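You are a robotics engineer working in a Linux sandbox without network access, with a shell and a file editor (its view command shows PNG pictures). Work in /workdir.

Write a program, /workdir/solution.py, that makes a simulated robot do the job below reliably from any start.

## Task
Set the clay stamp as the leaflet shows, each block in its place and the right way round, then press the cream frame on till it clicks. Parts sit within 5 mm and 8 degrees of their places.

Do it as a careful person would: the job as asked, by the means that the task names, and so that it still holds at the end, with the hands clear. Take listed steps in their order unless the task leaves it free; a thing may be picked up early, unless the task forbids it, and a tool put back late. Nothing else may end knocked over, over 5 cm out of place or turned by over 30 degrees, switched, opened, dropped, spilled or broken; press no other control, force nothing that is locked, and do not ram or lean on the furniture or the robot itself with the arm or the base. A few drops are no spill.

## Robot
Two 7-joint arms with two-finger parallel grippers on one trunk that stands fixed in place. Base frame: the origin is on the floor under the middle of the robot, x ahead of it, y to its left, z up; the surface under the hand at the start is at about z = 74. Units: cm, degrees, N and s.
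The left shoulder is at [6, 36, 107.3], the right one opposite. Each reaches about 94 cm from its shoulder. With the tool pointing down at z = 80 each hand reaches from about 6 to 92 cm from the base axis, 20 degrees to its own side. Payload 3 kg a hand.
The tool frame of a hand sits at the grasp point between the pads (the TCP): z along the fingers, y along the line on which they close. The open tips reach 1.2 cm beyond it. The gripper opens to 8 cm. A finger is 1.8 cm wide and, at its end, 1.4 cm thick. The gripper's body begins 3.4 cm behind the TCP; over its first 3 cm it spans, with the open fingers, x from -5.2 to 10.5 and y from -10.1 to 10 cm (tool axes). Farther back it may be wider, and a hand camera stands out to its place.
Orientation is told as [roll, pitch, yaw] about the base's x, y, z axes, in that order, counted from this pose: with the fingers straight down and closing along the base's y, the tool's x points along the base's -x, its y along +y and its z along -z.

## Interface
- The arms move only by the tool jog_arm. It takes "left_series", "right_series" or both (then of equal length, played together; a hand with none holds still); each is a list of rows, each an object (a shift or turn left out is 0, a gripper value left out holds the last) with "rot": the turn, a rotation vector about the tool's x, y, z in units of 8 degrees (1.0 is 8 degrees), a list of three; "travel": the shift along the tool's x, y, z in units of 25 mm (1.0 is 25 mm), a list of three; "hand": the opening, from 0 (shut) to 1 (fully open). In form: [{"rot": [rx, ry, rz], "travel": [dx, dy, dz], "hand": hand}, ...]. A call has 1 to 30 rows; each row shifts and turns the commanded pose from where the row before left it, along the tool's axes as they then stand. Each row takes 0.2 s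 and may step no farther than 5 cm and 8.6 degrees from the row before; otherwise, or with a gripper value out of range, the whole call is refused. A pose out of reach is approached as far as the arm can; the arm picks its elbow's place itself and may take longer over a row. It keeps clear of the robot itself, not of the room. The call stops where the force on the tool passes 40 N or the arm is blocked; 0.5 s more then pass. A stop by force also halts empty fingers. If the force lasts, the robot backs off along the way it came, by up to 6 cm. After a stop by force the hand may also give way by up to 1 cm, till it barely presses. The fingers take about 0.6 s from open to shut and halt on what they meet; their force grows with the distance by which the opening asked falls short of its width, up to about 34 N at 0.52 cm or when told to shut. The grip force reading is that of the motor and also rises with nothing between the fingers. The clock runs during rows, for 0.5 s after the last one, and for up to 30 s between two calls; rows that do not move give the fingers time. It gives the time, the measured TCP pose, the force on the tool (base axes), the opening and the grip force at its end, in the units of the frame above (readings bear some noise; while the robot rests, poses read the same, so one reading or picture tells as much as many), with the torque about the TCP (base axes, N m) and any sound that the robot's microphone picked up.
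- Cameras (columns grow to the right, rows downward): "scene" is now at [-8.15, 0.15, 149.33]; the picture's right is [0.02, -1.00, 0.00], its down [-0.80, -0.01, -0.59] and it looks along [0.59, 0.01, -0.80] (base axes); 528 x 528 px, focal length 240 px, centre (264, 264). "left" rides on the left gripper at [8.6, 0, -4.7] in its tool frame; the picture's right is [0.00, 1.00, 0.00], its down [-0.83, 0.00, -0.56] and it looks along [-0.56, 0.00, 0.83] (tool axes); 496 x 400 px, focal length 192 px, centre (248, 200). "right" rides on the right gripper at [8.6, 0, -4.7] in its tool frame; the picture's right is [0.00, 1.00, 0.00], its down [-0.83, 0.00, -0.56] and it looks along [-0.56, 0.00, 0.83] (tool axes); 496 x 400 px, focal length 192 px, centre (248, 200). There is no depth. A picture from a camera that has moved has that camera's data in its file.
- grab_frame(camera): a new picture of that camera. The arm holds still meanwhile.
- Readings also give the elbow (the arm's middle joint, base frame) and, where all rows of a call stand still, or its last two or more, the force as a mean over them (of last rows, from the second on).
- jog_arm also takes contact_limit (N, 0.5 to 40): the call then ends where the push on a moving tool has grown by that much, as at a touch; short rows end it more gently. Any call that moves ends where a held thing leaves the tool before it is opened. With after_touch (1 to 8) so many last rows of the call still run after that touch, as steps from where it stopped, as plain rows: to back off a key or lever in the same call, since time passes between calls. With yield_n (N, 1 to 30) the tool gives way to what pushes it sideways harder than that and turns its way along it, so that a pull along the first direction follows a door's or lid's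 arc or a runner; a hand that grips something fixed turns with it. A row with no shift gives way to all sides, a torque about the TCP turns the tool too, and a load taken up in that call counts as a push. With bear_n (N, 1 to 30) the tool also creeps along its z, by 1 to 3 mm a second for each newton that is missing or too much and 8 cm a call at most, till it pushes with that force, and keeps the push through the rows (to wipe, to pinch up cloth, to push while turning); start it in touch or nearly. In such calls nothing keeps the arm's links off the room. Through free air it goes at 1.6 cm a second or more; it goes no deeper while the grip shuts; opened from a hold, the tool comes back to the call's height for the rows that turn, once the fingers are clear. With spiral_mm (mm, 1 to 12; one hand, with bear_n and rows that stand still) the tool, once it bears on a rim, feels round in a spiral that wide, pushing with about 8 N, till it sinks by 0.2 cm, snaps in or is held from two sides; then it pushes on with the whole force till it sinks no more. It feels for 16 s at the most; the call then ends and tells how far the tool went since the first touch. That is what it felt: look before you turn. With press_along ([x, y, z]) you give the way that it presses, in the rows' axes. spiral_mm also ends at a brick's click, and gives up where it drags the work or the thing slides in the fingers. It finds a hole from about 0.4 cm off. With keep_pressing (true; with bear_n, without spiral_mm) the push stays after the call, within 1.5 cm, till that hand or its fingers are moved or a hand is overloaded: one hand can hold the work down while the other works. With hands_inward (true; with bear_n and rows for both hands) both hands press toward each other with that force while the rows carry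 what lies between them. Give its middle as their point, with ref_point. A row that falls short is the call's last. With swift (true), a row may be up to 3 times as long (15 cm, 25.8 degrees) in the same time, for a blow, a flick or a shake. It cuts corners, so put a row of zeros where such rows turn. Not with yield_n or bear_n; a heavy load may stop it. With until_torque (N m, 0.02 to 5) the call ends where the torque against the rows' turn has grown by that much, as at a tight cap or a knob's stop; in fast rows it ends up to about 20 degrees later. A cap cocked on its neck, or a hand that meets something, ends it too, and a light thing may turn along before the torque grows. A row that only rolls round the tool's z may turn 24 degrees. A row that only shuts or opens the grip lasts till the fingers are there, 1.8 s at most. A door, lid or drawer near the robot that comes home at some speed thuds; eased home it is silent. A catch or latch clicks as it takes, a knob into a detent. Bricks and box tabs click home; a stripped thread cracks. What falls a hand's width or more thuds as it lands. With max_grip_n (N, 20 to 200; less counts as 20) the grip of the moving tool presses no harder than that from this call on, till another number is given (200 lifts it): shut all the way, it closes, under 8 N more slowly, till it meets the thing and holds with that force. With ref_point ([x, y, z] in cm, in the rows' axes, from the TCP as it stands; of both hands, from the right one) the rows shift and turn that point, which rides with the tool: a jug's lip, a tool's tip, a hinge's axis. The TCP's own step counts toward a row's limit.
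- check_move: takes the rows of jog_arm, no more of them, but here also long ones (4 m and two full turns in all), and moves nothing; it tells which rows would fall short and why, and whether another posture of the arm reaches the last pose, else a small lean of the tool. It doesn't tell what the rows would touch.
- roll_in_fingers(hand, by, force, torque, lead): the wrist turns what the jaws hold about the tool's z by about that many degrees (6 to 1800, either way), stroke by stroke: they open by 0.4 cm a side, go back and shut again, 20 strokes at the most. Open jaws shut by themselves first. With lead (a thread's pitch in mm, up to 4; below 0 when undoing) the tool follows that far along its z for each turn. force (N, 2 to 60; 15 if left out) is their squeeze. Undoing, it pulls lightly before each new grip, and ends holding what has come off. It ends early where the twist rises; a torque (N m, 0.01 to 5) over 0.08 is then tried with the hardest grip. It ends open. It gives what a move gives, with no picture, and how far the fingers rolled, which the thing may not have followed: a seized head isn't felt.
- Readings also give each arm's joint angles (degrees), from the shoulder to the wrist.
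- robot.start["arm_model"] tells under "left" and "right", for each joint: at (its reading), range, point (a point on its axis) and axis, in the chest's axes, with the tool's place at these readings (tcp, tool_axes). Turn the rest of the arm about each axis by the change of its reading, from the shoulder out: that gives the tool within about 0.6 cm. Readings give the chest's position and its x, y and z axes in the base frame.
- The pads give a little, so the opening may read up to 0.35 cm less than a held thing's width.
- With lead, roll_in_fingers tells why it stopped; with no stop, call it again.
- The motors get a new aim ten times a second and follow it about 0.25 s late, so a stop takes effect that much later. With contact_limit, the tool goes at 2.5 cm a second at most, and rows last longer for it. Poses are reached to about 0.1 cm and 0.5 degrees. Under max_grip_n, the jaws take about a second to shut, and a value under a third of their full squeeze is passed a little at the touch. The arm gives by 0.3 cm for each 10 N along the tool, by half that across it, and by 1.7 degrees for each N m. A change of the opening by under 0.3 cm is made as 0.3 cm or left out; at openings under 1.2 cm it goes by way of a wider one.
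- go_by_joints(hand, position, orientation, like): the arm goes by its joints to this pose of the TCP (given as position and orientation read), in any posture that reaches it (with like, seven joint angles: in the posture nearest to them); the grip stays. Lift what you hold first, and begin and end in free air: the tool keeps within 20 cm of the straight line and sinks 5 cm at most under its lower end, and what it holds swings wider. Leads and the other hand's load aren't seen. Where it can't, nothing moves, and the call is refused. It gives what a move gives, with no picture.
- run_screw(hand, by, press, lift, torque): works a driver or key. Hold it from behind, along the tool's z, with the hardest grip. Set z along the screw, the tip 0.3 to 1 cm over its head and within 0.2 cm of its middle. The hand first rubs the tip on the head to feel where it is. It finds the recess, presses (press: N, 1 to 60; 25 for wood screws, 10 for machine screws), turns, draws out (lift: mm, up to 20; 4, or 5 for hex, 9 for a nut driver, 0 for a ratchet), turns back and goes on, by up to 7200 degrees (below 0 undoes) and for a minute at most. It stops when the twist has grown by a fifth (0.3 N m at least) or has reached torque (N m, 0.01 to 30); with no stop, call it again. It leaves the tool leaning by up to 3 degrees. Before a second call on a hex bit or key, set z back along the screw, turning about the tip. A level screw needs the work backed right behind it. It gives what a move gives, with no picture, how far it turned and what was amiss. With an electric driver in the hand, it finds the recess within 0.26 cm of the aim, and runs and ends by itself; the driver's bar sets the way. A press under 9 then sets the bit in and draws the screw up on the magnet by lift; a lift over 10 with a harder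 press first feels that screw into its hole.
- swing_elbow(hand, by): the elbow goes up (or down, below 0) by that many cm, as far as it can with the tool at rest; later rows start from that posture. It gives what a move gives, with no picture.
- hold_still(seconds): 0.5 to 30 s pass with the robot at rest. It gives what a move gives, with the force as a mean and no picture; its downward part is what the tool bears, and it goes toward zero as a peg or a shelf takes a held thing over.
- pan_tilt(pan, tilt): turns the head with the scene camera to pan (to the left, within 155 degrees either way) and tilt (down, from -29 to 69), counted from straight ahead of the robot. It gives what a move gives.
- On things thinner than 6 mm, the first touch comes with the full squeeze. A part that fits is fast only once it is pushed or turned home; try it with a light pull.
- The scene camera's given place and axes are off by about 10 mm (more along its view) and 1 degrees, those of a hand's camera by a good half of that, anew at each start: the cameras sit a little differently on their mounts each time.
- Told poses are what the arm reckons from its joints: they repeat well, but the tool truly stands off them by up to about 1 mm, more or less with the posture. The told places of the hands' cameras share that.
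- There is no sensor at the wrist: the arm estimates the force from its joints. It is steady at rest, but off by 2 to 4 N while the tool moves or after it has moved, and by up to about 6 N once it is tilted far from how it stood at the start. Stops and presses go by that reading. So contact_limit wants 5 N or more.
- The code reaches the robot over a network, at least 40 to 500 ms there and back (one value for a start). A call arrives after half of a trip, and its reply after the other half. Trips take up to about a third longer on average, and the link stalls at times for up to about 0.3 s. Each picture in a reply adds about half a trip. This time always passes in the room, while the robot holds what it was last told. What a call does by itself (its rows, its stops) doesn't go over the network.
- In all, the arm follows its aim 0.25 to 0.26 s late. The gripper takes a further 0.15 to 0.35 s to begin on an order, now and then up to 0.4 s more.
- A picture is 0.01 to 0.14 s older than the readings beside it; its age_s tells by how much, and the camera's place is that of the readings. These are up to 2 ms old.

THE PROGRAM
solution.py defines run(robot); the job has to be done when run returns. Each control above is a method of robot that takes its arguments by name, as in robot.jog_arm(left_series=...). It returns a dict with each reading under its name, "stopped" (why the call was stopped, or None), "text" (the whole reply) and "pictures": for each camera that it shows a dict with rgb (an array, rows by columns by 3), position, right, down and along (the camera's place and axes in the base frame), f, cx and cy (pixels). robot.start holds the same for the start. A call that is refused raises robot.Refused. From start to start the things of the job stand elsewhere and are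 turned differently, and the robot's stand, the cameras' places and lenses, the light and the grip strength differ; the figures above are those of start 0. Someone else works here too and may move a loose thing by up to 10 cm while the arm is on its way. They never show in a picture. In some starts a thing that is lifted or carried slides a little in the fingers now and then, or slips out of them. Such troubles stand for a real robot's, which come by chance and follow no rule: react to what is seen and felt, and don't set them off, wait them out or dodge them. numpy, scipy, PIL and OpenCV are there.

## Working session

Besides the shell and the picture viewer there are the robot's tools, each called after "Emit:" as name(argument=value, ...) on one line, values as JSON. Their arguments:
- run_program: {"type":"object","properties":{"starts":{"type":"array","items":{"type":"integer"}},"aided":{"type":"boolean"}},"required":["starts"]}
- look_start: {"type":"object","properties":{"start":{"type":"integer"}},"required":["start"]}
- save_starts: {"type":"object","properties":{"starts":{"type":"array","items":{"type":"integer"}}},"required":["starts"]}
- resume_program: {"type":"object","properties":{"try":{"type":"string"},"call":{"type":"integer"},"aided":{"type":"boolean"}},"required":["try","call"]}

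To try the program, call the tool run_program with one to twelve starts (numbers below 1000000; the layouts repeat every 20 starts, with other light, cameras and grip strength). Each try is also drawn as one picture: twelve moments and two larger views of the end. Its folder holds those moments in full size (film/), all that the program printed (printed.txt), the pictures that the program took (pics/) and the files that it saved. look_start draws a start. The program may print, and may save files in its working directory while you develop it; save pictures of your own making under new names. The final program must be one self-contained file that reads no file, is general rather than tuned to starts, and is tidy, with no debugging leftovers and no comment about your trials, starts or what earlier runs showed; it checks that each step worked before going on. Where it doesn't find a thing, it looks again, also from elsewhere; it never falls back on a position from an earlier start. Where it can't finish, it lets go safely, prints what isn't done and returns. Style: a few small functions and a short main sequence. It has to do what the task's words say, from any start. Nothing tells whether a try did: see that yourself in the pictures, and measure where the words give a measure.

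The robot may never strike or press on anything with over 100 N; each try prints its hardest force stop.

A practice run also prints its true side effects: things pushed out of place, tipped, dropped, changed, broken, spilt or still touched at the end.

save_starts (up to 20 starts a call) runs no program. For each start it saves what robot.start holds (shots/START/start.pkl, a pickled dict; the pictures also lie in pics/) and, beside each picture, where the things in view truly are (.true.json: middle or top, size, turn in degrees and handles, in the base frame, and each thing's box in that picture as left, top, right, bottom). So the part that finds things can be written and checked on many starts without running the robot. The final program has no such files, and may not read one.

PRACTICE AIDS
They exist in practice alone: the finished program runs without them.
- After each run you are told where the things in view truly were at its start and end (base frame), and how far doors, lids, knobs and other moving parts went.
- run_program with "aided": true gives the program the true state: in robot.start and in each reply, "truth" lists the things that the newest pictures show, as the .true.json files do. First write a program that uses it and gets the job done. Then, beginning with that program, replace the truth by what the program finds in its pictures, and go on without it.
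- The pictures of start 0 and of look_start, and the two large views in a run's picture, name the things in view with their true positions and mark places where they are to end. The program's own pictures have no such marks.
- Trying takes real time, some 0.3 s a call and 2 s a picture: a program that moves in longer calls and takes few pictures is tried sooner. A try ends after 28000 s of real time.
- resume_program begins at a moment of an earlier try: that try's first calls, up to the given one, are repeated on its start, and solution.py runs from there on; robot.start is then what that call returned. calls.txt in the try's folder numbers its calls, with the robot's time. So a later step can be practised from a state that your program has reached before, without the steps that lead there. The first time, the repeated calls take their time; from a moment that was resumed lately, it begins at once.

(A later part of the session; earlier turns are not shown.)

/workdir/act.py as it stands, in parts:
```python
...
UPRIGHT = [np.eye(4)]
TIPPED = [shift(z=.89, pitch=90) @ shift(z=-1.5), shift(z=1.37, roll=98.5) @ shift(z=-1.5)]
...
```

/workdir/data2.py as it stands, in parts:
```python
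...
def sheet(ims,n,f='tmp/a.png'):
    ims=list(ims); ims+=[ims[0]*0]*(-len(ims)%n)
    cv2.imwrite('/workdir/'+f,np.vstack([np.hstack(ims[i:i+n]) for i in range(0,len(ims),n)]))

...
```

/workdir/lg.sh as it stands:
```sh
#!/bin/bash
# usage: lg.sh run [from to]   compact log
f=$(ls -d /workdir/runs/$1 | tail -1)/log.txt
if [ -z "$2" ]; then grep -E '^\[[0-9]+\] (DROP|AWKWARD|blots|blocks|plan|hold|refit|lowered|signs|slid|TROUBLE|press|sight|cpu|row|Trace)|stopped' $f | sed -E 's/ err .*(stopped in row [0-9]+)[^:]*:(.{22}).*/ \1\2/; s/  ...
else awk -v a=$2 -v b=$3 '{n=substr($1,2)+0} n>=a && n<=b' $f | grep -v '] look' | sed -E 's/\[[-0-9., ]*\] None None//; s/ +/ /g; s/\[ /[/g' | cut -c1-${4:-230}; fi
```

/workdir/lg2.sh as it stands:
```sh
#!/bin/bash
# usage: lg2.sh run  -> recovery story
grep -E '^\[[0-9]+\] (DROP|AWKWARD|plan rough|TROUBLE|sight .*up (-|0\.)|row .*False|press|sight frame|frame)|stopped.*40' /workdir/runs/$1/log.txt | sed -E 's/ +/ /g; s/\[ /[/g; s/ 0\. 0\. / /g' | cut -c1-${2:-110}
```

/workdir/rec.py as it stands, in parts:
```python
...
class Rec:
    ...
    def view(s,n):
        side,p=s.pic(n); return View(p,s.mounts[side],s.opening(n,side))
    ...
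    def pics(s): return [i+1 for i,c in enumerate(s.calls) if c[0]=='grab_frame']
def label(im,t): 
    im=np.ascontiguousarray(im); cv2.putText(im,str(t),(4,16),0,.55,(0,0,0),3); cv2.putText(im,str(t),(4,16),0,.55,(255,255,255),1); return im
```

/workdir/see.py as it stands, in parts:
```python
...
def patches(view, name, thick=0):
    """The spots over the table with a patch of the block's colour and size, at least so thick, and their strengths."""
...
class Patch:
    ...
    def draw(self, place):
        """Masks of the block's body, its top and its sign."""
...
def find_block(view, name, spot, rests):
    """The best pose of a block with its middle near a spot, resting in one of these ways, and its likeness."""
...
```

```bash
cd /workdir; cat > y1.py <<'E'
from rec import *
import sys
r=Rec(sys.argv[1]); ims=[]
for n in map(int,sys.argv[2:]):
    ims.append(label(draw(r.view(n),[],k=1),n))
sheet(ims,3)
E
./lg.sh 019_start65 123 130 200 | grep -v locate;  ./lg.sh 019_start65 151 158 200 | grep -v locate; ./lg.sh 019_start65 192 203 200| grep -v locate; python - <<'E'
from rec import *
print([n for n in Rec('019_start65').pics() if 120<n<335])
E
```

```text
[123] refit bed [-0.01 -0.07 0. 0. 0. -0.17] 0.72
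[123] row star 0.48 0.48 0.15 0.05 False
[123] row star 0.81 0.80 0.05 -0.05 True
[123] blocks C [55.01 -1.63 74. 92.23] R [60.19 16.27 74. -5.06] E [57.67 -29.64 74. 94.73] A [75.78 21.66 74. 73.4 ] star [47.1 -32.73 74. 25.81] O [47.69 31.96 74. 118.58] V [52.29 -22.36 74. 149.58
[124] move right [40. -42. 100. -0. 0. 0.] err [-0.09 -0.2 0.08 -0.2 0. -0.1 ] F [0.2, -1.3, 0.5] 7.99 
[125] straighten [0.4, -31.6, -10.9, 160.3, -7.4, 50.9, -4.2] [-0.05 0.02 -0.06 0.1 -0.2 -0. ]
[126] move right [47.01 -1.63 86. 0. 0. 180. ] err [-0.09 0.02 0. 0.1 -0.2 -0.1 ] F [-0.2, -2.5, 0.0] 7.99 
[127] blots C
[127] TROUBLE the C block is not where it was
[129] move right [40. -42. 100. 0. 0. -0.] err [-0.04 0.04 -0.11 0.3 -0.3 0. ] F [-0.9, -2.3, 0.4] 7.99 
[130] move left [40.6 13.89 102.56 0. 13.29 0. ] err [0.05 -0.13 -0.04 -0.28 0.11 -0.1 ] F [0.0, 1.0, -0.2] 7.98 
[151] refit bed [0.1 -0.09 0. 0. 0. -0.49] 0.58
[151] row star 0.22 0.23 -0.70 -0.20 False
[151] blocks star [47.33 -32.85 74. 19.02] star [57.62 2.45 74. 0. ] C [55.02 -1.74 74. 92.82] R [60.25 16.32 74. -5.39] E [57.62 -29.62 74. 95.67] A [76.18 21.78 74. 78.44] O [47.64 31.86 74. 117.91]
[152] move right [40. -42. 100. 0. 0. -0.] err [0.04 -0.13 -0.02 -0.1 0. 0.3 ] F [-1.0, 0.3, 0.1] 7.99 
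[153] straighten [0.1, -31.2, -10.9, 160.1, -7.0, 50.9, -4.6] [-0.07 -0.1 0.07 -0.2 0. 0.2 ]
[154] move right [49.62 2.45 86. 0. 0. 180. ] err [-0.01 0.03 0.07 -0.2 -0.2 -0.3 ] F [-0.4, -0.1, 0.4] 7.99 
[155] blots star 0.80@[57.9 1.5]
[156] move right [49.95 1.5 86. 0. 0. 180. ] err [-0.07 0.04 0.04 -0.1 -0.2 -0.1 ] F [1.1, -0.2, 0.5] 7.99 
[157] blots star 0.90@[58.8 1.5] 0.88@[56.6 1.5]
[157] plan rough star right [0. 0. 3.35 0. 0. -90. ] [10.65 -1.01] [46. 16. 74. 0. 0. -46.29]
[158] move right [58.77 1.52 83.55 0. 0. 178.71] err [-0.03 0.07 -0.1 0.2 0.1 0.11] F [-0.1, -1.0, -0.4] 6.59 
[192] refit bed [-0.05 0.1 0. 0. 0. -0.06] 0.68
[192] blocks star [47.34 -32.79 74. 19.48] star [44.89 15.39 74. 135.37] C [54.58 -1.74 74. 93.06] R [60.24 16.31 74. -4.53] E [57.65 -29.64 74. 94.7 ] A [76.19 21.79 74. 79.78] O [47.67 31.96 74. 118
[193] move right [60.24 -7.4 86. 0. 0. -45. ] err [-0.05 0. 0.04 -0.2 -0.2 0.4 ] F [-0.7, 0.5, 1.0] 7.97 
[194] blots C 0.80@[55.4 -3.5]
[195] move right [61.07 -9.19 86. 0. 0. -45. ] err [0.02 0.02 0.08 -0.1 -0.1 0.2 ] F [-0.3, 0.3, 0.7] 7.97 
[196] blots C 0.70@[55.5 -3.2]
[196] plan rough C left [0. 0. 3.35 0. 0. 180. ] [3.56 1.83] [62. 32. 74. 0. 0. 179.52]
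[197] move right [40. -42. 100. 0. 0. 0.] err [-0.12 -0.01 -0.12 0. -0.1 -0.3 ] F [0.9, 1.0, -0.4] 7.97 
[198] straighten [0.4, -31.6, -10.9, 160.2, -7.5, 51.1, -4.4] [0. -0.04 -0.01 0.2 0. -0.2 ]
[199] move left [55.54 -3.21 83.55 0. 0. -90.48] err [0.07 -0.04 0.21 0.3 0.3 0.12] F [-0.2, -1.1, 0.4] 6.58 
[200] move left [55.54 -3.21 81.55 0. 0. -90.48] err [0.06 -0.05 0.19 0.2 0.2 -0.08] F [0.0, 0.8, -0.1] 6.58 
[201] move left [55.54 -3.21 77.35 0. 0. -90.48] err [0.13 -0.05 -0.05 0.1 0.2 0.02] F [0.8, -1.2, 1.3] 6.59 [24.8, 41.5, 13.6, 106.7, -16.4, 34.0, -41.6] stopped in row 9 (left hand): the force on th
[202] fingers 6.59 0.10 
[203] move left [55.54 -3.21 83.55 0. 0. -90.48] err [-0.01 -0.04 0.04 0. 0.1 -0.08] F [-1.0, -0.5, 0.6] 6.58 
[203] TROUBLE the fingers missed the C
[121, 123, 127, 128, 131, 133, 135, 137, 141, 143, 145, 147, 149, 151, 155, 157, 168, 169, 173, 175, 177, 179, 182, 184, 186, 188, 190, 192, 194, 196, 204, 206, 208, 210, 212, 215, 217, 219, 221, 223, 225, 227, 229, 241, 247, 255, 261, 269, 275, 280, 287, 289, 291, 293, 297, 299, 301, 303, 305, 307, 309, 311, 324, 328, 334]
```

```bash
cd /workdir; python y1.py 019_start65 123 127 151 157 196 204 280 307 311; ./lg.sh 019_start65 276 284 200; ./lg.sh 019_start65 312 323 200; ./lg.sh 019_start78 436 446 250; python - <<'E'
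from rec import *
r=Rec('019_start63')
for n in (533,536,537): print(r.calls[n-1][2]['left_joint angles'],r.calls[n-1][2]['text'][:200].replace('\n',' '))
print([j['range'] for j in r.start['arm_model']['left']['joints']] if 'joints' in r.start['arm_model']['left'] else r.start['arm_model']['left'])
E
```

```text
[276] move left [57.36 -2.97 82.85 0. 1.13 -90.55] err [0.13 0.17 0.02 0.11 -0.03 -0.55] F [-0.1, -0.8, -1.5] 2.32 
[277] move left [57.36 -2.97 79.49 0. 1.13 -90.55] err [0.11 0.15 -0.04 0.11 -0.03 -0.55] F [-0.2, 0.1, 1.9] 2.32 
[278] fingers 3.14 0.10 
[279] fingers 1.76 38.40 
[279] DROP ('R', 2) lower_in [57.37 -2.76 76.79 0. 0. 89.45]
[279] TROUBLE test drop
[281] move left [57.35 -2.91 82.5 -0.16 1.12 -90.46] err [0.09 0.12 0.11 -0.06 0.08 0.04] F [0.3, 1.1, -1.6] 1.76 
[282] move left [61.8 16.02 82.9 0. 1.13 174.53] err [0.08 -0.1 -0.03 0.11 0.07 -0.47] F [0.2, -0.3, 0.7] 1.76 
[283] move left [61.8 16.02 76.75 0. 1.13 174.53] err [0.07 -0.02 -1.52 0.1 0.07 -0.07] F [1.4, 1.0, 1.5] 1.76 [19.9, 34.4, -0.2, 117.4, -0.6, 27.1, -165.1] stopped in row 18 (left hand): the force on
[284] fingers 3.36 0.10 
[312] move right [40. -42. 100. -0. 0. 0.] err [-0.07 0.05 -0.04 0.1 0.1 -0. ] F [0.2, 0.4, 0.4] 7.99 
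[313] straighten [0.5, -31.5, -11.0, 160.2, -7.5, 51.2, -4.2] [0. 0. -0.03 0.1 0.1 -0. ]
[314] move left [57.38 1.17 83.55 0. 0. -90.49] err [-0.02 -0.02 -0.01 0.3 0.3 0.11] F [-0.3, -0.1, -0.9] 6.59 
[315] move left [57.38 1.17 81.55 0. 0. -90.49] err [0.01 0.07 -0.02 0.1 0.1 -0.09] F [-1.7, 1.3, 1.3] 6.59 
[316] move left [57.38 1.17 77.35 0. 0. -90.49] err [0.06 0.1 -0.03 0.1 0.1 -0.09] F [-0.8, -0.8, 0.9] 6.59 
[317] fingers 2.88 37.90 [-0.4, 0.1, 1.0] stopped in row 1 (left hand): the force on the tool passed its limit at 40 N (the readings are from after the stop); the commanded pose is now the measured on
[318] move left [57.38 1.17 83.55 0. 0. -90.49] err [-0.06 0.09 -0.04 -0. 0.1 -0.09] F [0.4, 0.6, -0.1] 3.00 
[319] move left [46. 16. 81.5 0. 0. -90.49] err [-0.06 0.09 -0.14 -0.1 -0. -0.09] F [-0.3, -0.9, 1.6] 3.00 
[320] move left [46. 16. 75.35 0. 0. -90.49] err [-0.09 0.09 -0.15 0.1 0.1 -0.09] F [0.6, -1.0, -0.8] 3.00 
[321] fingers 3.89 0.10 
[322] move left [46. 16. 81.55 0. 0. -90.49] err [-0.05 0.06 -0.14 -0. 0.1 -0.09] F [0.8, -0.6, -0.6] 3.89 
[323] move left [49.68 -1.86 86. 0. 0. 180. ] err [0.15 0.05 -0.17 0.2 -0.1 0.1 ] F [0.5, -0.9, 0.7] 7.99 
[436] move left [46.16 16.04 82.58 0. 0. -144.34] err [-0.09 -0.22 -0.02 0. -0.1 0.26] F [0.6, -0.3, -0.8] 2.32 
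[437] move left [61.07 -9.81 82.45 0. 0. 173.48] err [-0.26 -0. -0.17 -0.1 0.2 0.18] F [1.1, 1.3, -0.1] 2.32 
[438] hold A [0. 0. 0.11 -0. -0.05 0. ] 1
[438] refit bed [-0.32 0.24 0. 0. 0. 0.25] 0.64
[439] move left [57.27 -16.67 82.34 0. 0.05 173.73] err [-0.13 -0.22 0.03 -0. 0.05 0.33] F [0.4, 0.9, -0.1] 2.32 
[440] move left [57.27 -16.67 77.54 0. 0.05 173.73] err [-0.18 -0.18 -0.05 -0.1 0.05 0.33] F [-0.2, 0.4, 0.3] 2.32 
[440] lowered 0 [0.18 -0.18 0.05 0.1 0.05 -0.33]
[441] move left [56.32 -16.57 77.54 0. 0.05 173.73] err [0.16 -0.19 -0.1 -0.1 0.15 0.33] F [1.6, -0.6, -0.5] 2.32 [35.9, 55.4, 13.1, 79.2, -14.8, 46.9, -132.9] stopped in row 9 (left hand): the force on the tool changed by as much as was asked; the c
[441] slid 5 [0.24 -0.19 0.25 0.1 0.15 -0.33]
[442] fingers 3.32 0.10 
[443] move left [56.5 -16.39 83.84 0.1 0.2 173.4 ] err [-0.02 0.04 0.12 -0. 0. 0. ] F [-0.1, 1.2, 0.8] 3.32 
[443] plan star right [0.2 0. 2.3 0. 0. 180. ] direct
[444] move left [40. 42. 100. 0. 0. -0.] err [-0.05 -0.1 -0.09 0.1 0.4 -0.1 ] F [-0.1, -0.1, 0.4] 7.98 
[445] move right [40.76 31.94 82.5 0. 0. 84.86] err [5.07 -0.79 -0.95 -0. 0.1 6.26] F [0.2, 0.1, 0.9] 3.62 
[445] TROUBLE the hand fell short of its aim
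[-81.4, 46.9, 72.0, 158.3, -137.0, 27.7, 84.1] time_s: 1007.5 left_position: [41.91, 24.06, 82.88] left_orientation: [-0.1, -32.7, -26.4] left_force: [1.1, -0.3, -0.2] left_moment: [0.13, 0.14, 0.05] left_opening: 1.72 left_grip_force: 30.4 left_j
[-81.7, 46.8, 72.4, 158.5, -136.8, 27.6, 83.9] time_s: 1015.5 left_position: [41.9, 24.05, 83.04] left_orientation: [-0.1, -32.8, -26.5] left_force: [-0.6, 0.0, -0.4] left_moment: [-0.04, -0.12, 0.03] left_opening: 2.7 left_grip_force: 0.0 left_jo
[-88.4, -17.0, 76.0, 146.4, -135.0, -32.1, 119.8] time_s: 1018.4 left_position: [40.79, 34.53, 92.77] left_orientation: [-0.1, -14.3, -11.4] left_force: [0.4, -1.8, 1.0] left_moment: [0.02, 0.11, 0.15] left_opening: 2.7 left_grip_force: 0.0 left_join
{'at': [7.28, -9.38, 5.89, 132.87, 1.15, 56.46, 12.47], 'range': [[-164.0, 164.0], [-99.0, 99.0], [-164.0, 164.0], [6.0, 174.0], [-164.0, 164.0], [-33.0, 179.0], [-209.0, 119.0]], 'point': [[6.0, 36.0, 0.0], [6.0, 36.0, 0.0], [0.89, 36.65, 31.18], [8.82, 34.79, 32.52], [44.48, 26.74, 18.18], [44.48, 26.74, 18.18], [53.08, 24.84, 7.48]], 'axis': [[0.0, 0.0, -1.0], [0.1267, 0.9919, 0.0], [0.1617, -0.0206, -0.9866], [0.2265, 0.9739, 0.0167], [-0.814, 0.1798, 0.5524], [0.2157, 0.9765, 0.0], [-0.0002, 0.0, 1.0]], 'slides': [False, False, False, False, False, False, False], 'tcp': [53.08, 24.84, -2.52], 'tool_axes': [[-1.0, -0.0002, -0.0002], [-0.0002, 1.0, 0.0], [0.0002, 0.0, -1.0]]}
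```

View /workdir/tmp/a.png

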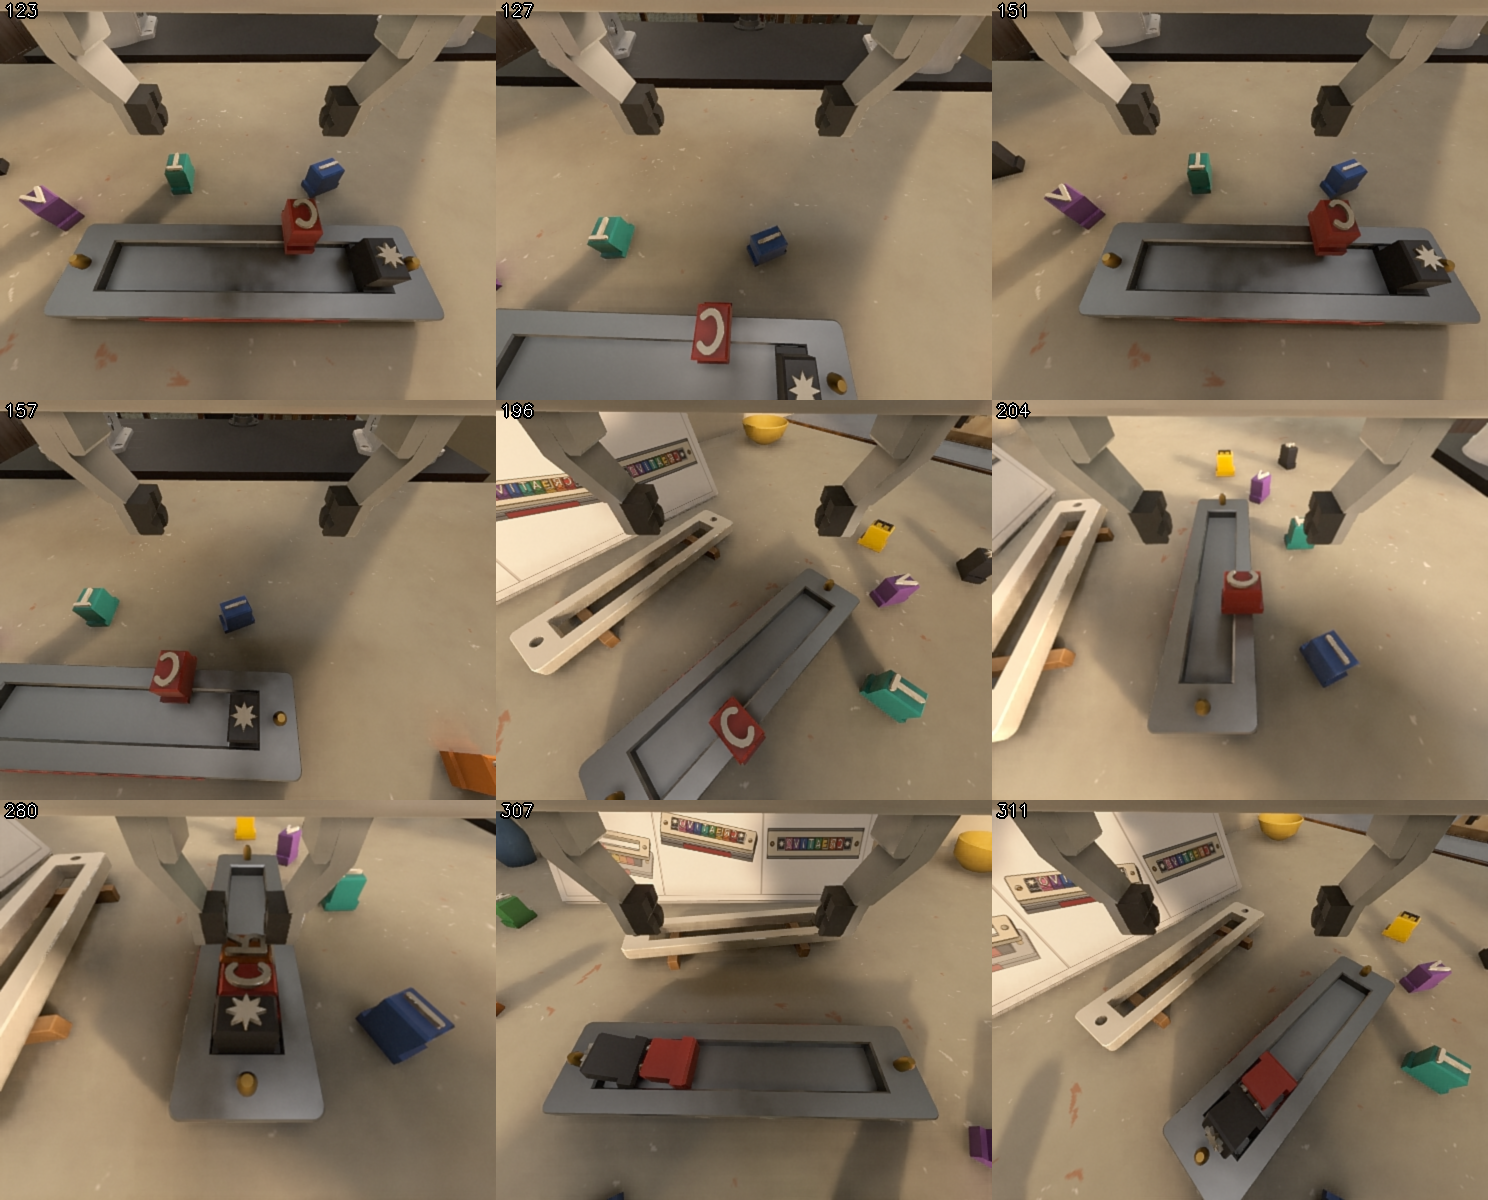

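```bash
cd /workdir
./lg.sh 019_start65 444 444 200 | grep -E 'locate|blocks' | head -4; ./lg.sh 019_start65 147 149 200; ./lg2.sh 019_start73 | grep -vE '\] frame|row star 0.4|test drop' | cut -c1-100; cat > y2.py <<'E'
from rec import *
r=Rec('019_start65')
for n in [n for n in r.pics() if 423<n<441]:
    v=r.view(n); o=''
    for nm,xy in (('C',(60.6,22.2)),('star',(45,16))):
        for sp,st in patches(v,nm):
            if norm(sp[:2]-xy)<3: o+=f' {nm} st {st:.2f} up {find_block(v,nm,sp,UPRIGHT)[1]:.2f} tip {find_block(v,nm,sp,TIPPED)[1]:.2f}'
    print(n,o)
E
python y2.py
```

```text
[444] locate 0.05@[61. 23. 74.]
[444] locate 4.47@[62. 16. 74.]
[444] locate 1.67@[58. -30. 74.] 0.13@[62. 16. 74.]
[444] locate 3.37@[76. 22. 74.]
[147] leaflet [80.89 -2.48 74. 0. 0. -88.63] 0.65
[147] frame [71.88 -6.16 75.13 0.61 0.27 98.05]
[148] move right [53.36 -9.03 84. 0. 0. -1.92] err [-0.03 0.08 0.04 0.3 -0.3 -0.02] F [-0.5, -0.2, 1.0] 7.99 
[149] refit bed [-0.03 -0.06 0. 0. 0. 1.12] 0.51
[149] bed [57.42 -9.2 74. 0. 0. 89.2 ]
[35] DROP ('star', 0) lower_in [50.2 9.06 80.15 100.86]
[61] plan rough star right [0. 0. 3.35 90. ] [7.73 0.3 ] [42. -20. 74. -79.18]
[118] TROUBLE the star did not go in
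[149] sight star 0.72@[42.4 -19.9 75.6] up -0.1 97 0.69@[42.3 -27.9 74.1] up 1.0 91
[149] AWKWARD no hand can take the star
[151] TROUBLE the star block is not where it was
[189] sight C 0.50@[45.8 -34.9 74.1] up 1.0 -21 0.18@[46. -36.4 75. ] up 0.0 76
[198] DROP ('C', 1) lower_in [48.95 3.41 80.17 -0.05 -0.19 100.26]
[227] plan rough C right [0. 0.4 3.35 -90. ] [2.99 2.06] [42. -32. 74. -124.48]
[231] fingers 3.41 3.40 [1.2, -2.5, -0.1] stopped in row 1 (right hand): the force on the tool passe
[238] sight C 0.00@[41.5 -31.6 74.1] up 1.0 -130 0.00@[42.2 -32.7 75.7] up -0.1 46
[238] AWKWARD the C block does not stand where it was
[240] TROUBLE the C block is not where it was
[269] plan rough C right [0. 0. 3.35 0. ] [3.03 2.24] [70. -24. 74. -79.37]
[302] DROP ('R', 2) lower_in [47.37 -0.63 80.03 0.05 0.2 100.31]
[329] sight R 0.69@[43.1 -1.6 75.7] up -0.1 100 0.20@[41.9 -1.8 74.1] up 1.0 101
[331] sight R 0.84@[42.9 -1.6 75.5] up -0.1 100 0.36@[41.4 -1.9 73.9] up 1.0 100
[367] DROP ('E', 3) lower_in [48.29 -0.36 80.07 0.03 0.36 100.38]
[393] sight E 0.58@[44.2 -1. 75.6] up -0.1 99 0.57@[44.3 -1. 75.7] up -0.1 98
[395] sight E 0.78@[44.5 -1.1 75.5] up -0.1 102 0.45@[43.3 -1.3 73.9] up 1.0 101
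[407] sight E 0.76@[42.3 -1.3 75.7] up -0.1 11 0.40@[42.1 0.1 74.1] up 1.0 1
[407] AWKWARD no hand can take the E
[411] plan rough E right [0. 0. 1.35 -90. ] [1.31 9.53] [66. -28. 74. -169.55]
[422] sight E 0.82@[67.3 -27.7 75.7] up -0.1 100 0.64@[66. -28. 74.1] up 1.0 -80
[424] sight E 0.78@[67.1 -27.8 75.5] up -0.1 100 0.57@[65.5 -28. 73.9] up 1.0 99
[438] sight E 0.66@[66.4 -27.9 74.2] up 1.0 100 0.35@[67.6 -27.2 75. ] up 0.0 -168
[459] DROP ('A', 4) travel [50.18 13.65 80.2 162.65]
[490] sight A 0.59@[49.4 25.2 75.6] up -0.1 163 0.20@[49. 23.9 74. ] up 1.0 -18
[492] sight A 0.89@[49.6 24.9 75.5] up -0.1 162 0.43@[49.1 23.3 73.9] up 1.0 162
[503] sight A 0.65@[50. 24.1 74.1] up 1.0 161 0.28@[49. 23. 75.] up 0.0 68
[520] sight star 0.67@[42.3 -20.4 75.7] up -0.1 91 0.13@[40.4 -19.9 74.1] up 1.0 174
[522] sight star 0.45@[42.2 -20.3 75.5] up -0.1 92 0.30@[40.6 -20.4 73.9] up 1.0 93
[529] DROP ('star', 5) travel [42.47 -20.11 80.57 -52.95 -0. 92.27]
[555] sight star 0.60@[41.3 -19.9 75.7] up -0.1 96 0.30@[39.9 -20. 74.1] up 1.0 99
[557] sight star 0.58@[41.1 -19.9 75.5] up -0.1 92 0.50@[41.1 -19.9 75.6] up -0.1 92
[567] sight star 0.67@[42.1 -20. 74.1] up 1.0 92 0.36@[42.1 -20.8 75. ] up 0.0 93
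[590] DROP ('O', 6) lower_in [47.22 -0.72 80.2 -0.12 0.23 100.66]
[616] plan rough O left [0. 0. 1.35 -90. ] [-0.19 4.54] [42. 32. 74. 145.5]
[652] DROP ('V', 7) lower_in [51.97 -3.4 80.15 -0.02 0.03 100.05]
[682] plan rough V right [0. 0. 3.35 0. ] [-3.89 0.86] [54. -32. 74. -169.3]
[695] sight V 0.85@[54.7 -33.7 75.7] up -0.1 19 0.32@[54.3 -32.4 74.1] up 1.0 17
[697] sight V 0.75@[54.8 -33.6 75.5] up -0.1 20 0.40@[54.3 -32.2 73.9] up 1.0 -161
[733] DROP ('I', 8) lower_in [50.76 -1.29 80.18 0.03 0.04 100.44]
[755] row T 0.62 0.73 -0.70 -0.25 False
[759] plan rough I right [0. 0. 3.35 180. ] [-1.33 0.41] [58. -32. 74. -79.21]
[792] DROP ('T', 9) lower_in [47.86 -1.96 80.05 -0.08 0.4 100.55]
[819] sight T 0.65@[41.1 -3.3 75.7] up -0.1 -77 0.29@[42. -3.1 74.1] up 1.0 105
[819] AWKWARD no hand can take the T
[825] plan rough T left [0. 0. 1.35 -90. ] [-1.59 9.71] [42. 32. 74. 10.73]
[837] sight T 0.87@[41.7 33.8 75.7] up -0.1 -168 0.32@[42. 32.4 74.1] up 1.0 -164
[841] sight T 0.94@[41.9 33.7 75.5] up -0.1 -169 0.42@[42.2 32.2 73.9] up 1.0 -169
[867] sight frame [66.44 1.65 75.29 -0.56 0.01 68.81] 0.77
[876] press True 77.48
425  C st 0.80 up 0.27 tip 0.89 star st 0.59 up 0.27 tip 0.74
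427  C st 0.80 up 0.26 tip 0.87 star st 0.39 up 0.43 tip 0.75
429  C st 0.80 up 0.31 tip 0.86
431  C st 0.80 up 0.26 tip 0.87
434  C st 0.80 up 0.30 tip 0.82 star st 0.75 up 0.37 tip 0.78
436  C st 0.80 up 0.26 tip 0.81 star st 0.85 up 0.54 tip 0.80
438 
440  C st 0.80 up 0.25 tip 0.49
```

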